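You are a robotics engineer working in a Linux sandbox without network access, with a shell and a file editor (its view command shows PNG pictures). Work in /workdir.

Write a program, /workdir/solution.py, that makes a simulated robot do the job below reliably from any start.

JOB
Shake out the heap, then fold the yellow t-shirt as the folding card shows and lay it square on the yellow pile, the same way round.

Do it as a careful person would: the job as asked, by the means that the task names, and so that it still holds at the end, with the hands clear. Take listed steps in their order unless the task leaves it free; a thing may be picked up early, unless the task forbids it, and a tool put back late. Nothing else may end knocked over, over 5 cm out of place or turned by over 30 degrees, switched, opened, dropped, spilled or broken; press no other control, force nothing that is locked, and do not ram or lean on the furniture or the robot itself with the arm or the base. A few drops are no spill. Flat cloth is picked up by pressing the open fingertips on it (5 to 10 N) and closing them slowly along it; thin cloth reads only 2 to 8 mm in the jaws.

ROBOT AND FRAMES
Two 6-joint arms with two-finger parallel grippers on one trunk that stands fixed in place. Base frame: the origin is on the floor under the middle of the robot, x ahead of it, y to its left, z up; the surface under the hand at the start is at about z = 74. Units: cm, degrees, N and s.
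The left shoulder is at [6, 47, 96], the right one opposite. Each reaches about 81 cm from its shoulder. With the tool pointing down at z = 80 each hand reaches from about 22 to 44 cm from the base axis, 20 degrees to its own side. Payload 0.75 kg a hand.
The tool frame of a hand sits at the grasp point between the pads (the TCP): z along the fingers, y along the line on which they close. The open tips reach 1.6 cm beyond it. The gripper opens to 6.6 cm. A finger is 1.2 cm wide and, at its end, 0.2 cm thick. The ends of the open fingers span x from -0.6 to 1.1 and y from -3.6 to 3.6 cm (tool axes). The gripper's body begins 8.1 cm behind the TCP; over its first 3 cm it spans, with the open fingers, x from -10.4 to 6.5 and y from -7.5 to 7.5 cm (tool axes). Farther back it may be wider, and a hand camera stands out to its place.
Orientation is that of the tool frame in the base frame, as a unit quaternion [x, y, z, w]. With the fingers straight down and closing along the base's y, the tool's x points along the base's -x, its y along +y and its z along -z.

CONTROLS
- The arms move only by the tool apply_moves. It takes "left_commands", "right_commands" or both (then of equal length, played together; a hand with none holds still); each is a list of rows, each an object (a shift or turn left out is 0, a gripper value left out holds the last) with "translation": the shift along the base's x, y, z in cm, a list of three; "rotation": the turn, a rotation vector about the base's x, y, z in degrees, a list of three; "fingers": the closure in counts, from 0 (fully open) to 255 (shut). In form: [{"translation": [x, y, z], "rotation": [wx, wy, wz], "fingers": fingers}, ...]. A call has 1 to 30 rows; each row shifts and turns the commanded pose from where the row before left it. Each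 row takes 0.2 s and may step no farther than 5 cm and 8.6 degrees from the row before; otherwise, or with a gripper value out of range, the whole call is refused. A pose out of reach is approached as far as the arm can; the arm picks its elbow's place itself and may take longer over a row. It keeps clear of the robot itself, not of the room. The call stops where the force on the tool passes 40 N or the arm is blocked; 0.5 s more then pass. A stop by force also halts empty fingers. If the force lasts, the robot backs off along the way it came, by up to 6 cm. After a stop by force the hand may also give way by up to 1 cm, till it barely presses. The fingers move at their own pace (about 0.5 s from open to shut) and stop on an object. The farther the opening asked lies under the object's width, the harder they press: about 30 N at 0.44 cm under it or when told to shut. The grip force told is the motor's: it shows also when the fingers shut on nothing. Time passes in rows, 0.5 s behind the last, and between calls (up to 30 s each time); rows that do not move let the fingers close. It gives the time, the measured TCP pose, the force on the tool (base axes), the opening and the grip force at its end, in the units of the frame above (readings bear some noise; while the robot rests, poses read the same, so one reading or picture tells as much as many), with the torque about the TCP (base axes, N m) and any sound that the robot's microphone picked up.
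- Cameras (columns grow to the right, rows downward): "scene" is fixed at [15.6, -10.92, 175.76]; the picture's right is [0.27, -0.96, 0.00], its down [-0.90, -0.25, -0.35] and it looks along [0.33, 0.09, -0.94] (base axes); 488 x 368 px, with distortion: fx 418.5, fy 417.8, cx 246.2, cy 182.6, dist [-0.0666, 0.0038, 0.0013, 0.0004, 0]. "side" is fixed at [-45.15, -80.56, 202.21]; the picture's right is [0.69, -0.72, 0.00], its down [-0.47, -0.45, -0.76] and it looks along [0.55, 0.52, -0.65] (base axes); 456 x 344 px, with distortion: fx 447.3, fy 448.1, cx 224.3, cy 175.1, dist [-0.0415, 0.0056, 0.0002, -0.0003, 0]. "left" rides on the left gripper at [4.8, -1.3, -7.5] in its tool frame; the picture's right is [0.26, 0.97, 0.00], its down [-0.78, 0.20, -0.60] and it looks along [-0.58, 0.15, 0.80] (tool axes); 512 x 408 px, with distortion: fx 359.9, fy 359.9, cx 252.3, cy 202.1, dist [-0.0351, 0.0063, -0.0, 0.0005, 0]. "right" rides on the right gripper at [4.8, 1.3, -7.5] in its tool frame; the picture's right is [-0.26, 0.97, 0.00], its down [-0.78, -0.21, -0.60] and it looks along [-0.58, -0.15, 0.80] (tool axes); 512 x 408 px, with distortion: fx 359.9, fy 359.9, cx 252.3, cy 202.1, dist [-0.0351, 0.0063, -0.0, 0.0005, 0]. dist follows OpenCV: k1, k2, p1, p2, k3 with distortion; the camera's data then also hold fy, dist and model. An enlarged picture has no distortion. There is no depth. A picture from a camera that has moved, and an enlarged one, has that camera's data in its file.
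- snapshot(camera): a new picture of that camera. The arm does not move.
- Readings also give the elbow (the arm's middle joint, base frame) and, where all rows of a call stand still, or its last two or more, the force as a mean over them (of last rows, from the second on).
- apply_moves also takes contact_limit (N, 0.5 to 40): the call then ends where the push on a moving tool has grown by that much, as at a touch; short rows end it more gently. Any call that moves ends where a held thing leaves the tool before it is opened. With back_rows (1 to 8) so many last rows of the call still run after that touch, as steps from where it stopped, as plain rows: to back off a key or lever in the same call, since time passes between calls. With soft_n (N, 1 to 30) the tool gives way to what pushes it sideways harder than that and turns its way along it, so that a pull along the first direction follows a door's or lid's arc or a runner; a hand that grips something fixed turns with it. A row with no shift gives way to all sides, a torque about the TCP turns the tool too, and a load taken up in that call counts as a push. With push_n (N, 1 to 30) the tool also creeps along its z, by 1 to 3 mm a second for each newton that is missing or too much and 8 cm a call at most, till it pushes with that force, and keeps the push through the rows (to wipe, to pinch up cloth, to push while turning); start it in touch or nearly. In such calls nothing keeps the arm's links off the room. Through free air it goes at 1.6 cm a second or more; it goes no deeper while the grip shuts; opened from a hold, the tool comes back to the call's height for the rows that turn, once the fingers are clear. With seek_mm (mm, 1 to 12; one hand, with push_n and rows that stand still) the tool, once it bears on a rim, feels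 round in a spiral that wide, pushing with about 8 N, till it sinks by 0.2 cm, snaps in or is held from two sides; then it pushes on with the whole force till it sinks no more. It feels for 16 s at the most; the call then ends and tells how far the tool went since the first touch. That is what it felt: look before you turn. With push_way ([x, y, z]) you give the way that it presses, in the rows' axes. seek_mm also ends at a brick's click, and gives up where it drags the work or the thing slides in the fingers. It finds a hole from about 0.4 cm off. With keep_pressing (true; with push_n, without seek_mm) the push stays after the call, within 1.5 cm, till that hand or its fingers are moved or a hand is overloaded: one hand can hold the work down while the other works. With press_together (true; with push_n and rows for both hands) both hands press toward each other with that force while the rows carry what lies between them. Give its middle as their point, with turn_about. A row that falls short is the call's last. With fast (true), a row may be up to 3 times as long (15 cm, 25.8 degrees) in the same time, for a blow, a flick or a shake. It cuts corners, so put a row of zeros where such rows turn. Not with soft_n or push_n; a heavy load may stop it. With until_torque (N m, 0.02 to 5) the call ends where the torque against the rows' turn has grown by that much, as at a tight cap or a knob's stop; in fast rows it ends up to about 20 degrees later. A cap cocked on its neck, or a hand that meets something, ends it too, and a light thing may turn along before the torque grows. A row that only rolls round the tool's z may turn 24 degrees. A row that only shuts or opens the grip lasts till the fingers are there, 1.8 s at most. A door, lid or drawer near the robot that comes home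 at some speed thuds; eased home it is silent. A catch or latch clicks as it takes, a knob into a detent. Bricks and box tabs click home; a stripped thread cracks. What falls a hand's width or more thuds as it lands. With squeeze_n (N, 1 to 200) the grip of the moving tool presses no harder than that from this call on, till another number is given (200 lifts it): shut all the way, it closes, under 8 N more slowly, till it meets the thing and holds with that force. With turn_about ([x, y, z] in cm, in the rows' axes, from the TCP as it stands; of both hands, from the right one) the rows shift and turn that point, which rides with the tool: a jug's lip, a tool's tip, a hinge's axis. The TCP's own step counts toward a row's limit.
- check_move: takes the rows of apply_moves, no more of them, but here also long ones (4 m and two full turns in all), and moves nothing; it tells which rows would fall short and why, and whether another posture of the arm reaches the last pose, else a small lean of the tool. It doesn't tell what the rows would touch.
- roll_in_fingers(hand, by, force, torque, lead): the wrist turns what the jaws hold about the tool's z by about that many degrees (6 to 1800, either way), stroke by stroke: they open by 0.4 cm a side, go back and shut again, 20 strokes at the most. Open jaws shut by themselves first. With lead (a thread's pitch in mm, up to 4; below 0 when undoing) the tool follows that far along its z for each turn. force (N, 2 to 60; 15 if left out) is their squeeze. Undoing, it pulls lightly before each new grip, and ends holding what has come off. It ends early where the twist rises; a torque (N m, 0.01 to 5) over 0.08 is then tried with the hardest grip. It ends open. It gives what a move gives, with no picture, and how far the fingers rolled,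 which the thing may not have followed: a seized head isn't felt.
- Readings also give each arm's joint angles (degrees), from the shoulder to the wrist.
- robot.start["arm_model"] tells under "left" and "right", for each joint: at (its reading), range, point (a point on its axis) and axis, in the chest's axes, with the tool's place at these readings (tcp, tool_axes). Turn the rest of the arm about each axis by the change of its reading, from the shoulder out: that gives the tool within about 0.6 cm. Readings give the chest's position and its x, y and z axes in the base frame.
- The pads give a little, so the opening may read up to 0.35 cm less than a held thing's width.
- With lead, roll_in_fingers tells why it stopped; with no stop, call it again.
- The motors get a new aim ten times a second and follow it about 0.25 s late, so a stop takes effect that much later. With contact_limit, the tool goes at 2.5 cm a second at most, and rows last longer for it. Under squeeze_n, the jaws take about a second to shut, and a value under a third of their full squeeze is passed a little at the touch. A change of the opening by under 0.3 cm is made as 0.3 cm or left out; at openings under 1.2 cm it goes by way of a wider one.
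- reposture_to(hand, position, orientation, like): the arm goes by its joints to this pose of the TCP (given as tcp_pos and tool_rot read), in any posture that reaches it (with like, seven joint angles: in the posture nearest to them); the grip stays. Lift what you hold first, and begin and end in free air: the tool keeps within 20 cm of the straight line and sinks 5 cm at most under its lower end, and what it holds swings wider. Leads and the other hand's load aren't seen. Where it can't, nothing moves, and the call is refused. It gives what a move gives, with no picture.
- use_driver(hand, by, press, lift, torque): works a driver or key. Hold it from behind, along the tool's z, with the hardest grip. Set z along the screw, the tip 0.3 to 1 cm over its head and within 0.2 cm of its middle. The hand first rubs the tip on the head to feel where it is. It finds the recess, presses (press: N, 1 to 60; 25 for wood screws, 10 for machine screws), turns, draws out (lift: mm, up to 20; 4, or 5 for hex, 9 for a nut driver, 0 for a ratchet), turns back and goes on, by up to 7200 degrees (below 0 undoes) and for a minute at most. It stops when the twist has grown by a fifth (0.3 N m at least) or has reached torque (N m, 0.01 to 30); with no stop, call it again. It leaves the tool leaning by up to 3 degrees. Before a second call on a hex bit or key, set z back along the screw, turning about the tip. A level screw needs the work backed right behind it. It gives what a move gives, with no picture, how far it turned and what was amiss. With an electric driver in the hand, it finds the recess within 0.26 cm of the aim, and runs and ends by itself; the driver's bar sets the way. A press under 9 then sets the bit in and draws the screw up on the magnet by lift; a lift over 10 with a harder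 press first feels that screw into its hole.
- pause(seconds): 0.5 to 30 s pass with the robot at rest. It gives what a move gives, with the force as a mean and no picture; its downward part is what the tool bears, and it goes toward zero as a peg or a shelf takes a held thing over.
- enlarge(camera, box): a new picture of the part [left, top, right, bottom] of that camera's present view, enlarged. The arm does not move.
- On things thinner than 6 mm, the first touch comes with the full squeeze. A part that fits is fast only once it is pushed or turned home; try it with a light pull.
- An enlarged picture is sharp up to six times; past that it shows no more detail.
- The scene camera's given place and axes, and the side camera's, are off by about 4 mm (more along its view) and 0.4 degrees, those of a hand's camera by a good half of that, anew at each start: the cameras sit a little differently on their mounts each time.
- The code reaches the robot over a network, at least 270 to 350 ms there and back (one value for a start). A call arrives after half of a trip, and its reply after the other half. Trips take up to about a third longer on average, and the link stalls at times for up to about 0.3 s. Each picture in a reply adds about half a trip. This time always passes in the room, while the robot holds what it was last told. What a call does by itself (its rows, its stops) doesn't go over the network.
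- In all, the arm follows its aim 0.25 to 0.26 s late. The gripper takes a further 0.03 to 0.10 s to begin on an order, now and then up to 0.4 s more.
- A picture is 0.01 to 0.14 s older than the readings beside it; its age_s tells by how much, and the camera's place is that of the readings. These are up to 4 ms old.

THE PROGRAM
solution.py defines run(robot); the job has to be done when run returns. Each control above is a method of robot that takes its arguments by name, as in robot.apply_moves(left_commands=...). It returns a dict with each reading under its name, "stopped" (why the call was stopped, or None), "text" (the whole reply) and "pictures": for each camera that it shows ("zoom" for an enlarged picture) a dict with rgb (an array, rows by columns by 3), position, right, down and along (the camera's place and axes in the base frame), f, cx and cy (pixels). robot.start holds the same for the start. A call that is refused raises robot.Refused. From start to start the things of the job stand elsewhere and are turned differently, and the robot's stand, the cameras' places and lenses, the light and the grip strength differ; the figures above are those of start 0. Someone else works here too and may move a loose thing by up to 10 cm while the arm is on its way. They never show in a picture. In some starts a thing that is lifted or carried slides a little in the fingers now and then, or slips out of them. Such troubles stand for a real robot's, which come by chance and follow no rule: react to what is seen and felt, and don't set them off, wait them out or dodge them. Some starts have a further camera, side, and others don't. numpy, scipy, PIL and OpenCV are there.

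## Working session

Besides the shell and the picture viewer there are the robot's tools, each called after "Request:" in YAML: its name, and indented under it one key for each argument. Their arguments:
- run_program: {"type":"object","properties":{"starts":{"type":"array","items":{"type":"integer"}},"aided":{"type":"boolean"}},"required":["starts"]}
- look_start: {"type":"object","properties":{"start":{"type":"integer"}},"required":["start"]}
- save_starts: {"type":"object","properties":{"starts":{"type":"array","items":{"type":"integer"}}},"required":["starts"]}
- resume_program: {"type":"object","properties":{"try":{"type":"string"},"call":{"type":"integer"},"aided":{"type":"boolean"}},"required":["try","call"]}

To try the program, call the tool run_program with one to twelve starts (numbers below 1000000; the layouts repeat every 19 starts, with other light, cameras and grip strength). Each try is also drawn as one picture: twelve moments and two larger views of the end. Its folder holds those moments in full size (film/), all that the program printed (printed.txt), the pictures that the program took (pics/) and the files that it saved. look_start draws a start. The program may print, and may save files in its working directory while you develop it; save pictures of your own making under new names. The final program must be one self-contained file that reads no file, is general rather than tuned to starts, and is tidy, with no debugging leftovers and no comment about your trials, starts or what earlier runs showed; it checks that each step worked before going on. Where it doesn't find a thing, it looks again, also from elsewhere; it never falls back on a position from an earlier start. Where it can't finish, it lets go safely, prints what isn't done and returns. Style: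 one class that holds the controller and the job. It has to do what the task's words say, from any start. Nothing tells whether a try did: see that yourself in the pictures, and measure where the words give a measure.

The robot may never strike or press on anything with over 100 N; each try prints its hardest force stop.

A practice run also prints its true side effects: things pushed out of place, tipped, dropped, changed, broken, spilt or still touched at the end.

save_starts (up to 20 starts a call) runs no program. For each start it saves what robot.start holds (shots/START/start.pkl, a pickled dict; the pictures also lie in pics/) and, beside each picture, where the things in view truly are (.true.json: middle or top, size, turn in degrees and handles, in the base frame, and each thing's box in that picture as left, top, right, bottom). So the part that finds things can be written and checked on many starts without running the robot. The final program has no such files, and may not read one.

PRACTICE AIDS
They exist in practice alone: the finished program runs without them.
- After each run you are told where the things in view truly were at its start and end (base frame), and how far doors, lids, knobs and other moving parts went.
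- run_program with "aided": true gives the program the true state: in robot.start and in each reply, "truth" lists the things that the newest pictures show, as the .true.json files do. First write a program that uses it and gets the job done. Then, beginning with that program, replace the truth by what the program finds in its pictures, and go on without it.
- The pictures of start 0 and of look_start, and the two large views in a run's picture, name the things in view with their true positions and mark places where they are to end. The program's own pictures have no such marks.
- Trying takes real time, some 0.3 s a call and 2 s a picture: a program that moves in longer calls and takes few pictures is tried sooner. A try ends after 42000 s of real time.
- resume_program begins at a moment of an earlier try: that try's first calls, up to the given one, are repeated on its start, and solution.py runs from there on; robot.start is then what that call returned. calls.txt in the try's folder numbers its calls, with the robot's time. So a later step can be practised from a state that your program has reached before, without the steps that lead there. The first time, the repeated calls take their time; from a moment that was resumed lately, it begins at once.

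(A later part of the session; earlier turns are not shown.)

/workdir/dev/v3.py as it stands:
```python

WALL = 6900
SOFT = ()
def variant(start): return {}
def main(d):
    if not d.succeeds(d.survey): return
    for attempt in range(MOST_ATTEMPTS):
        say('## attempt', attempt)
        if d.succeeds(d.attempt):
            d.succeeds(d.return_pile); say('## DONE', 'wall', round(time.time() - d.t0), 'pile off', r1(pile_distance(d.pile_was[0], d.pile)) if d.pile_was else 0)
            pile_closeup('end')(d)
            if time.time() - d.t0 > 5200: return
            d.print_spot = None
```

```bash
cd /workdir; wc src/*.py dev/wrap.py dev/v3.py; cat src/a_base.py
```

```text
  511  2947 22725 src/a_base.py
  922  6087 51687 src/b_job.py
  143  1090 10270 dev/wrap.py
   13    51   496 dev/v3.py
 1589 10175 85178 total
"""Shake out a t-shirt, fold it as the card shows and lay it square on its pile.

Lengths are in cm and angles in degrees. A hand's pose is six numbers: the place
of its fingertips, the lean of its fingers (a vector in the table's plane) and
its twist (the bearing of the side that faces away from its camera).
"""
from contextlib import suppress
from functools import partial
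from itertools import islice, product
from types import SimpleNamespace

import cv2
import numpy as np
from scipy import ndimage
from scipy.spatial import cKDTree
from scipy.spatial.transform import Rotation
from scipy.stats import siegelslopes

HANDS = ('left', 'right')
MOST_ATTEMPTS, PATIENCE = 12, 1800
TABLE = 74.0
UP, RISE = np.eye(3)[2], np.eye(6)[2]
ROBOT_FRONT, FURTHEST, DECK_EDGE = 19.4, 70.0, (18.0, 82.0)
SHOULDER = {'left': np.array([6.0, 47.0, 96.0]), 'right': np.array([6.0, -47.0, 96.0])}
PARKED = {'left': (20, 62, 104), 'right': (20, -66, 104)}
UPPER_ARM, FOREARM, HAND, FINGERTIP = 30.6, 30.0, 21.6, 1.6
FULL_OPENING, PLAIN_SPEED = 6.6, 4.5
FINGERS_DOWN = Rotation.from_quat([0, 1, 0, 0])
LEANS = np.array(sorted(np.arange(-60, 130.5, 0.5), key=abs))

# Likely errors: five joints of each arm, then the scene camera's place and direction.
ERROR_SIZES = np.r_[np.radians([1.5, 1.0, 1.0, 3.5, 2.0] * 2), [0.4] * 3, np.radians([0.4] * 3)]

# The flat shirt, as (across, toward the collar) from the middle between its sleeve tips.
HALF_OUTLINE = np.array([(0, 10.6), (5.8, 12.5), (14.7, 8.8), (21, 5), (26, 0),
                         (21, -7.8), (17, -7), (17, -35), (0, -35)])
OUTLINE = np.vstack([HALF_OUTLINE, HALF_OUTLINE[-2::-1] * (-1, 1)])
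SLEEVE_TIP, HEM_CORNER, MID_SHOULDER = HALF_OUTLINE[4], HALF_OUTLINE[7], np.array([12, 9.9])

# A folded shirt, as (across, toward the collar) from its middle.
FOLDED_HALF = np.array([10.1, 12.2])
PRINT_SPOT = np.array([0.4, -3.1])
PILE_SKEW = -3.5
PILE_TOP = TABLE + 4.1

# Pictures are redrawn as top views on this grid.
PIXELS, FAR_LEFT, GRID_SHAPE = 5, np.array([90.0, 65.0]), (400, 680)


def expect(condition, complaint):
    if not condition:
        raise RuntimeError(complaint)


def norm(v):
    return np.linalg.norm(v, axis=-1)


def unit(v):
    return np.asarray(v, float) / np.maximum(norm(v), 1e-9)[..., None]


def heading(angle):
    return np.stack([np.cos(np.radians(angle)), np.sin(np.radians(angle))], -1)


def bearing(v):
    return np.degrees(np.arctan2(v[1], v[0]))


def wrap(angle, period=360):
    return (angle + period / 2) % period - period / 2


def at(point, z):
    return np.array([point[0], point[1], z], float)


def axes(angle):
    """Rows: a shirt's across and collar directions, when its collar points along angle."""
    return np.array([heading(angle + 90), heading(angle)])


def place(local, frame):
    """From a shirt's own coordinates to the table's; frame is (x, y, collar bearing)."""
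    return frame[:2] + np.asarray(local) @ axes(frame[2])


def local(points, frame):
    return (np.asarray(points)[..., :2] - frame[:2]) @ axes(frame[2]).T


# ---------------------------------------------------------------- arm geometry

def swing(lean):
    lean = np.asarray(lean, float)
    return Rotation.from_rotvec(np.stack([lean[..., 1], -lean[..., 0], 0 * lean[..., 0]], -1), degrees=True)


def lean_of(direction):
    return unit(direction[:2]) * np.degrees(np.arctan2(norm(direction[:2]), -direction[2]))


def orientation(pose):
    return swing(pose[3:5]) * Rotation.from_euler('z', pose[5], degrees=True) * FINGERS_DOWN


def outward(hand, point):
    return bearing(np.asarray(point)[:2] - SHOULDER[hand][:2])


def limbs(hand, tip, direction):
    """The wrist as seen from the shoulder, and the forearm's direction."""
    wrist = tip - HAND * direction - SHOULDER[hand]
    span = norm(wrist)
    bend = np.arccos(np.clip((FOREARM ** 2 + span ** 2 - UPPER_ARM ** 2) / (2 * FOREARM * span), -1, 1))
    pitch = (np.arctan2(wrist[..., 2], norm(wrist[..., :2])) - bend)[..., None]
    return wrist, np.concatenate([unit(wrist[..., :2]) * np.cos(pitch), np.sin(pitch)], -1)


def arm_can(hand, tip, leans, stretch=57.5):
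    """For each lean: the arm reaches tip, and its wrist stays bent downward."""
    direction = swing(leans).apply(-UP)
    wrist, forearm = limbs(hand, tip, direction)
    straight = (direction * forearm).sum(-1)
    downward = (np.cross(forearm, direction) * np.cross(UP, wrist)).sum(-1) > 0
    return ((norm(wrist) <= stretch) & (norm(wrist[..., :2]) > 14) & downward
            & (straight < np.cos(np.radians(15))) & (straight > -0.4))


def wrist_turn(hand, pose):
    """The angle of an arm's last joint."""
    rotation, roughly = orientation(pose), pose[5] - outward(hand, pose)
    direction = rotation.apply(UP)
    x, y, _ = rotation.inv().apply(np.cross(limbs(hand, pose[:3], direction)[1], direction))
    return roughly + wrap(bearing((y, -x)) - roughly)


def within_reach(hand, pose):
    """The nearest pose that the arm can take: leaning first, and only then falling short."""
    pose = np.array(pose, float)
    for _ in range(200):
        away = pose[:3] - SHOULDER[hand]
        leans = pose[3:5] + LEANS[:, None] * unit(away[:2])
        for stretch in (57.5, 58.2, 58.8):
            possible = arm_can(hand, pose[:3], leans, stretch)
            if possible.any():
                pose[3:5] = leans[possible.argmax()]
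                turn = wrist_turn(hand, pose)
                pose[5] += np.clip(turn, -168, 168) - turn
                return pose
        pose[:2] -= 0.25 * unit(away[:2]) * np.sign(norm(away) - 45)
    return pose


def bulk(hand, pose):
    """Balls that enclose a gripper and its forearm: their middles and radii."""
    rotation = orientation(pose)
    wrist, forearm = limbs(hand, pose[:3], rotation.apply(UP))
    gripper = pose[:3] + rotation.apply([(0, 0, -11), (0, 0, -16), (-8, 0, -11.5)])
    middles = np.vstack([gripper, SHOULDER[hand] + wrist - np.array([[0], [8], [16]]) * forearm])
    return middles, np.array([6.3, 6.3, 3.2, 5, 4.5, 4.5])


def off_deck(pose):
    """How far a gripper stays from the deck that carries the arms."""
    parts = pose[:3] + orientation(pose).apply([(-8, 0, -11.5), (5, 0, -9.5), (0, 5, -11.2), (0, -5, -11.2), (0, 0, -18)])
    return (norm(np.maximum(parts[:, ::2] - DECK_EDGE, 0)) - (3.2, 2, 3.2, 3.2, 5)).min()


def clearance(one, other):
    return (norm(one[0][:, None] - other[0]) - one[1][:, None] - other[1]).min()


def kept_apart(poses):
    """Poses for both hands, with the grippers leaning away from each other as far as is needed."""
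    poses = {hand: within_reach(hand, pose) for hand, pose in poses.items()}
    for _ in range(20):
        left, right = (bulk(hand, poses[hand]) for hand in HANDS)
        if clearance(left, right) > 1.2:
            break
        apart = unit((left[0][0] - right[0][0])[:2]) + (0, 1)
        for hand, sign in zip(HANDS, (-1, 1)):
            leaned = within_reach(hand, poses[hand] + np.r_[0, 0, 0, 2 * sign * apart, 0])
            if off_deck(leaned) > 1:
                poses[hand] = leaned
    return poses


def resampled(route, where, marks=None):
    marks = np.linspace(0, 1, len(route)) if marks is None else marks
    return np.stack([np.interp(where, marks, column) for column in np.transpose(route)], -1)


def arc(start, end, height):
    """Poses from start to end along half an ellipse."""
    angle = np.linspace(0, np.pi, 13)[1:, None]
    return start + (end - start) * (1 - np.cos(angle)) / 2 + np.sin(angle) * height * RISE


def trailing(length, height, friction=0.7):
    """How far behind a hand the end of a cloth lies, when the hand draws it over the table at that height."""
    middle = length + friction * height
    lying = middle - np.sqrt(middle ** 2 - length ** 2 + height ** 2)
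    tension = friction * lying + 1e-6
    return lying + tension * np.arcsinh((length - lying) / tension)


def error_terms(hand, tip, direction, camera):
    """How errors of the arms' joints and of the camera's mount shift a hand in the picture, and turn it."""
    wrist, forearm = limbs(hand, tip, direction)
    level = unit(np.cross(UP, wrist))
    joint_axes = np.array([UP, level, level, forearm, unit(np.cross(forearm, direction))])
    pivots = SHOULDER[hand] + np.array([0 * UP, 0 * UP, wrist - FOREARM * forearm, wrist, wrist])
    own = slice(5 * HANDS.index(hand), 5 * HANDS.index(hand) + 5)
    shift, turn = np.zeros((2, 3, len(ERROR_SIZES)))
    shift[:, own], turn[:, own] = np.cross(joint_axes, tip - pivots).T, joint_axes.T
    ray = tip - camera
    shift[:, 10:] = np.hstack([np.eye(3), np.cross(np.eye(3), ray).T])
    return shift[:2] - np.outer(ray[:2] / ray[2], shift[2]), turn


def fit_errors(terms, measured):
    """The most plausible errors that explain the measurements; stray ones count for little."""
    terms, measured = np.array(terms) * ERROR_SIZES / 0.12, np.array(measured) / 0.12
    weight = np.ones(len(measured))
    for _ in range(10):
        errors = np.linalg.solve(terms.T * weight @ terms + np.eye(len(ERROR_SIZES)), terms.T * weight @ measured)
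        weight = 1 / (1 + ((terms @ errors - measured) / 2) ** 2)
    return errors * ERROR_SIZES


# ---------------------------------------------------------------- pictures

def to_cell(points):
    return ((FAR_LEFT - np.asarray(points)[..., :2]) * PIXELS)[..., ::-1]


def from_cell(cells):
    return FAR_LEFT - np.asarray(cells)[..., ::-1] / PIXELS


GRID = from_cell(np.stack(np.meshgrid(np.arange(GRID_SHAPE[1]), np.arange(GRID_SHAPE[0])), -1))


def sample(image, points):
    cells = np.moveaxis(to_cell(points)[..., ::-1], -1, 0)
    return ndimage.map_coordinates(image.astype(np.float32), cells.reshape(2, -1), order=1).reshape(cells.shape[1:])


def disc(radius):
    size = 2 * round(radius * PIXELS) + 1
    return cv2.getStructuringElement(cv2.MORPH_ELLIPSE, (size, size))


def grow(mask, radius):
    return cv2.dilate(mask.astype(np.uint8), disc(radius)) > 0


def shrink(mask, radius):
    return cv2.erode(mask.astype(np.uint8), disc(radius)) > 0


def depth_in(mask):
    """Distance from the mask's border: positive inside it, negative outside."""
    inside, outside = (cv2.distanceTransform(m.astype(np.uint8), cv2.DIST_L2, 5) for m in (mask, ~mask))
    return (inside - outside - np.where(mask, 0.5, -0.5)) / PIXELS


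def largest(mask):
    labels, count = ndimage.label(mask)
    return labels == 1 + np.bincount(labels.ravel())[1:].argmax() if count else mask


def border(mask):
    return mask & ~ndimage.binary_erosion(mask)


def normals(mask, points):
    """The ways out of a mask at points on its border."""
    down, right = np.gradient(ndimage.gaussian_filter(depth_in(mask), 0.8 * PIXELS))
    return unit(np.stack([sample(down, points), sample(right, points)], -1))


def cloth_in(view):
    cloth = ndimage.binary_fill_holes(shrink(grow(view.yellow, 0.4), 0.4) | grow(view.purple, 0.6) & grow(view.yellow, 6))
    return cloth & (GRID[..., 0] > ROBOT_FRONT) & (GRID[..., 0] < FURTHEST)


def project(picture, points):
    offset = np.asarray(points, float) - picture['position']
    x, y = (offset @ picture[axis] / (offset @ picture['along']) for axis in ('right', 'down'))
    if picture.get('dist') is not None:
        k1, k2, p1, p2, k3 = picture['dist']
        r2 = x * x + y * y
        gain = 1 + k1 * r2 + k2 * r2 ** 2 + k3 * r2 ** 3
        x, y = (x * gain + 2 * p1 * x * y + p2 * (r2 + 2 * x * x),
                y * gain + p1 * (r2 + 2 * y * y) + 2 * p2 * x * y)
    return np.stack([picture['f'] * x + picture['cx'], picture.get('fy', picture['f']) * y + picture['cy']], -1)


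def wood_tint(green, tint, seen):
    """The table's tint at each brightness: it fades where sunlight nearly blinds the camera."""
    even = ndimage.maximum_filter(green, 7) - ndimage.minimum_filter(green, 7) < 0.13 * green
    plain = seen & even & (green > 60)
    counts = np.histogram2d(green[plain], tint[plain], [np.arange(0, 261, 4), np.arange(0.1, 0.581, 0.01)])[0]
    counts = ndimage.gaussian_filter(counts, (0.7, 1.2))
    commonest = 11 + counts[:, 11:].sum(0).argmax()
    first = counts[:, commonest].argmax()
    ridge = np.zeros(len(counts))
    for levels in (range(first, len(counts)), range(first, -1, -1)):
        index = commonest
        for level in levels:
            lowest = max(index - 4, 0)
            near = counts[level, lowest:index + 4]
            if near.max() > 4:
                index = lowest + near.argmax()
            ridge[level] = 0.105 + 0.01 * index
    return np.interp(green, np.arange(2, 260, 4), ndimage.gaussian_filter1d(ridge, 1))


def top_view(picture, z=TABLE + 0.4):
    """The picture as seen from straight above at height z, sorted by colour."""
    points = np.dstack([GRID, np.full(GRID_SHAPE, z)])
    pixels = project(picture, points).astype(np.float32)
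    ahead = unit(points - picture['position']) @ picture['along'] > 0.6
    seen = ahead & ((pixels > 1) & (pixels < np.array(picture['rgb'].shape[1::-1]) - 2)).all(-1)
    rgb = cv2.remap(picture['rgb'], pixels[..., 0], pixels[..., 1], cv2.INTER_LINEAR, borderMode=cv2.BORDER_REPLICATE)
    red, green, blue = np.moveaxis(cv2.GaussianBlur(rgb.astype(np.float32), (0, 0), 0.9) + 2, -1, 0)
    tint = np.log(green / blue)
    excess = tint - wood_tint(green, tint, seen)
    white = max(np.percentile(green[seen], 99.9), 215)
    warm = seen & (red > 0.97 * green)
    yellow = warm & (green > 30) & (excess > np.clip(0.0033 * (white - green), 0.035, 0.19))
    wood = warm & ~yellow & (green > 45) & (excess > -0.13) & (tint > 0.14)
    plain = green[shrink(wood, 1.5) & (abs(excess) < 0.06)]
    glare = warm & (green > np.percentile(np.r_[plain, 255], 99.7) + 2) & grow(shrink(yellow, 0.3), 3)
    yellow = ndimage.binary_propagation(yellow, mask=yellow | glare)
    wood &= ~yellow
    purple = seen & (tint < -0.12) & (red > 1.1 * green)
    return SimpleNamespace(rgb=rgb, green=green, seen=seen, yellow=yellow, wood=wood, purple=purple)


def merged(views):
    """One top view from several: each fills in what those before it do not show."""
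    cells = np.argmax([shrink(view.seen, 0.4) for view in views], 0), *np.indices(GRID_SHAPE)
    return SimpleNamespace(**{name: np.array([vars(view)[name] for view in views])[cells] for name in vars(views[0])})


def find_fingertips(picture, tip, rotation):
    """Where an enlarged picture shows the end of the shut fingers, at the height of tip."""
    red, _, blue = np.moveaxis(cv2.GaussianBlur(picture['rgb'].astype(np.float32), (0, 0), 1.5) + 2, -1, 0)
    warmth, background = np.log(red / blue), np.percentile(red, 70)
    darkest = red <= np.percentile(red, 5)
    grey = (abs(warmth - np.median(warmth[darkest]) - 0.05) < 0.3) & (red < 0.72 * background)
    pixels = np.argwhere(largest(ndimage.binary_opening(grey, iterations=2)))[:, ::-1]
    if len(pixels) < 200:
        return None
    origin, behind, beside = project(picture, [tip, tip - rotation.apply(UP), tip + rotation.apply([1, 0, 0])])
    basis = np.array([origin - behind, beside - origin])
    along, across = np.linalg.solve(basis.T, (pixels - origin).T)
    end = np.sort(along)[-10]
    across = across[abs(along - end + 0.5) < 0.08]
    if len(across) < 5 or not 1.05 < np.ptp(across) < 2.0:
        return None
    u, v = origin + np.array([end, (across.min() + across.max()) / 2 + 0.1]) @ basis
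    ray = (np.array(picture['along']) + np.array(picture['right']) * (u - picture['cx']) / picture['f']
           + np.array(picture['down']) * (v - picture['cy']) / picture['f'])
    found = picture['position'] + ray * (tip[2] - picture['position'][2]) / ray[2]
    return found[:2] if norm(found - tip) < 4.5 else None


def find_front_edge(view):
    """The table's front edge, as its distance from the robot and the bearing of its normal.

    It is the clearest straight change of colour between the robot and the cloth.
    """
    red, green, blue = np.moveaxis(np.log(view.rgb + 4.0), -1, 0)
    cloth = largest(shrink(view.yellow, 1))
    angles, distances, along = np.arange(-54.0, 55.0), np.arange(16, 48, 0.25), np.arange(-50.0, 50.0)
    lines = np.array([distances[:, None, None] * heading(a) + along[:, None] * heading(a + 90) for a in angles])
    wood = sample(view.wood & shrink(view.seen, 1.5) & ~grow(cloth, 2), lines)[:, 8:] > 0.5
    change = 0
    for shade, step in ((green, 0.3), (red - green, 0.05), (green - blue, 0.2)):
        values = sample(shade, lines)
        change += (np.clip((values[:, 6:-2] - values[:, 2:-6]) / step, -1, 1) * wood).sum(-1) ** 2
    distances = distances[4:-4]
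    possible = (distances > ROBOT_FRONT) & (distances < (GRID[cloth] @ heading(angles).T).min(0, initial=40)[:, None])
    score = change * distances * possible * (change == ndimage.maximum_filter(change, (5, 9)))
    row, column = np.unravel_index(score.argmax(), score.shape)
    return distances[column], angles[row]


def find_folded(view, print_spot, near=None):
    """The frame of the folded shirt whose print shows in a view at its height, or None."""
    cloth = ndimage.binary_fill_holes(view.yellow | view.purple)
    evidence = ndimage.gaussian_filter(cloth.astype(np.float32) - (~cloth & view.wood), 1.5)
    steps = np.linspace(-1, 1, 13)[:, None]
    sides = [(steps * (0.5 * sign, 8) + (9.7 * sign + 0.2, 0), (sign, 0)) for sign in (1, -1)]
    sides += [(steps * (7.5, 0) + (0, 11.6 * sign - 0.3), (0, sign)) for sign in (1, -1)]
    rim, away = np.vstack([p for p, _ in sides]), np.repeat([d for _, d in sides], len(steps), 0)
    skew = np.array([0, 0, PILE_SKEW])
    offsets = np.linspace(0.3, 2.1, 7)[:, None, None] * away
    angles = np.arange(-180, 180, 0.5) if near is None else near[2] + np.arange(-50, 50, 0.5)
    labels, count = ndimage.label(view.purple & cloth)
    best, best_score = None, 0.45
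    for label in range(1, count + 1):
        spot = GRID[labels == label]
        if not 18 < len(spot) / PIXELS ** 2 < 42 or (near is not None and norm(spot.mean(0) - near[:2]) > 20):
            continue
        frames = np.array([np.r_[spot.mean(0) - print_spot @ axes(angle), angle] for angle in angles])
        contrast = sample(evidence, np.array([place([rim - offsets, rim + offsets], frame + skew) for frame in frames]))
        score = ndimage.gaussian_filter1d((contrast[:, 0] - contrast[:, 1]).mean((1, 2)) / 2, 3)
        if score.max() > best_score:
            best, best_score = frames[score.argmax()], score.max()
    return best


def register(points, outline, frame, hold_turn=0.0):
    """Fit a frame so that the points lie on the outline. Returns it and the points' distances."""
    tree, frame = cKDTree(outline), np.array(frame, float)
    for scale in np.geomspace(4, 0.7, 60):
        own = local(points, frame)
        distance, nearest = tree.query(own)
        weight = 1 / (1 + (distance / scale) ** 2)
        weight /= weight.sum()
        here, there = own - weight @ own, outline[nearest] - weight @ outline[nearest]
        turn = np.arctan2(weight @ (here[:, 0] * there[:, 1] - here[:, 1] * there[:, 0]),
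                          weight @ (here * there).sum(-1) + hold_turn)
        middle = place(weight @ own, frame)
        frame[2] += np.degrees(turn)
        frame[:2] = middle - (weight @ outline[nearest]) @ axes(frame[2])
    return frame, distance


def traced(corners, step=0.2):
    """Points all along the line through some corners."""
    return np.vstack([np.linspace(a, b, int(norm(b - a) / step) + 1, endpoint=False) for a, b in zip(corners, corners[1:])])


def furthest(points, direction):
    """The corner of a set of points that lies furthest in a direction."""
    reach = points @ unit(direction)
    return points[reach > reach.max() - 0.25].mean(0)


def find_sleeve(shirt):
    """A sleeve that lies flat: its tip, its side of the shirt and the collar's bearing; or None."""
    depth, tips, angles = depth_in(shirt), GRID[border(shirt)][::3], np.arange(0, 360, 4.0)
    shape = traced(np.vstack([HALF_OUTLINE[1:7], (17, -13)]), 1.0)[3:] - SLEEVE_TIP
    best, least = None, 0.49
    for side in (1, -1):
        turns = np.array([axes(angle) * [[side], [1]] for angle in angles])
        misfit = np.minimum(abs(sample(depth, tips[:, None, None] + shape @ turns)), 2.5).mean(-1)
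        misfit += sample(depth, tips[:, None] + (-8, 1) @ turns) < 2
        if misfit.min() < least:
            tip, turn = np.unravel_index(misfit.argmin(), misfit.shape)
            corner = furthest(GRID[shirt & (norm(GRID - tips[tip]) < 4)], turns[turn, 0])
            best, least = SimpleNamespace(tip=corner, side=side, collar=angles[turn]), misfit.min()
    return best


def loose_corner(shirt):
    """A sleeve's tip, or the far corner of the part that sticks out furthest, or else the cloth's right end."""
    sleeve = find_sleeve(shirt)
    if sleeve:
        return sleeve.tip
    radius = min(5.0, 0.8 * depth_in(shirt).max())
    body = largest(grow(shrink(shirt, radius), radius))
    length = -depth_in(body) * shirt
    if length.max() < 3.2:
        return furthest(GRID[shirt], (0, -1))
    end = GRID.reshape(-1, 2)[length.argmax()]
    part = shirt & (length > 0.4 * length.max()) & (norm(GRID - end) < 9)
    return furthest(GRID[part], unit(end - GRID[body].mean(0)) + (0.9, 0))


def trailing_corner(shirt):
    """The corner that hung lowest, when the shirt has been trailed to the right."""
    return furthest(GRID[shirt], (-0.2, 1))


def free_corner(beyond, shirt):
    """The corner that lies free, further ahead than beyond, when the shirt is draped from two others."""
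    sleeve = find_sleeve(shirt)
    if sleeve:
        return sleeve.tip
    bluntness = cv2.filter2D(shirt.astype(np.float32), -1, disc(4) / disc(4).sum())
    bluntness[~border(shirt)] = 1
    sharpest = (bluntness < 0.38) & (bluntness == ndimage.minimum_filter(bluntness, 5 * PIXELS))
    return min(GRID[sharpest & (GRID[..., 0] > beyond)], key=lambda corner: corner[1], default=furthest(GRID[shirt], (1, 0)))


def hem_lies_free(beyond, shirt):
    """Whether the shirt is draped from both its sleeves, so that all of its hem lies further ahead than beyond."""
    x, y = GRID[shirt].T
    return x.max() > beyond and np.ptp(y[abs(x - x.max() + 6) < 0.3]) > 30 and not find_sleeve(shirt)


def half_spans(frame):
    """How far a folded shirt reaches from its middle along the table's x and y."""
    return FOLDED_HALF @ abs(axes(frame[2]))


def after_push(frame, way, length, turn):
    """Where a folded shirt gets to if it is pushed along the bearing way while it turns steadily."""
    return frame + np.r_[length * heading(way + turn / 2), turn]


def pile_distance(one, other):
    return norm(one[:2] - other[:2]) + 0.12 * abs(wrap(one[2] - other[2]))
```

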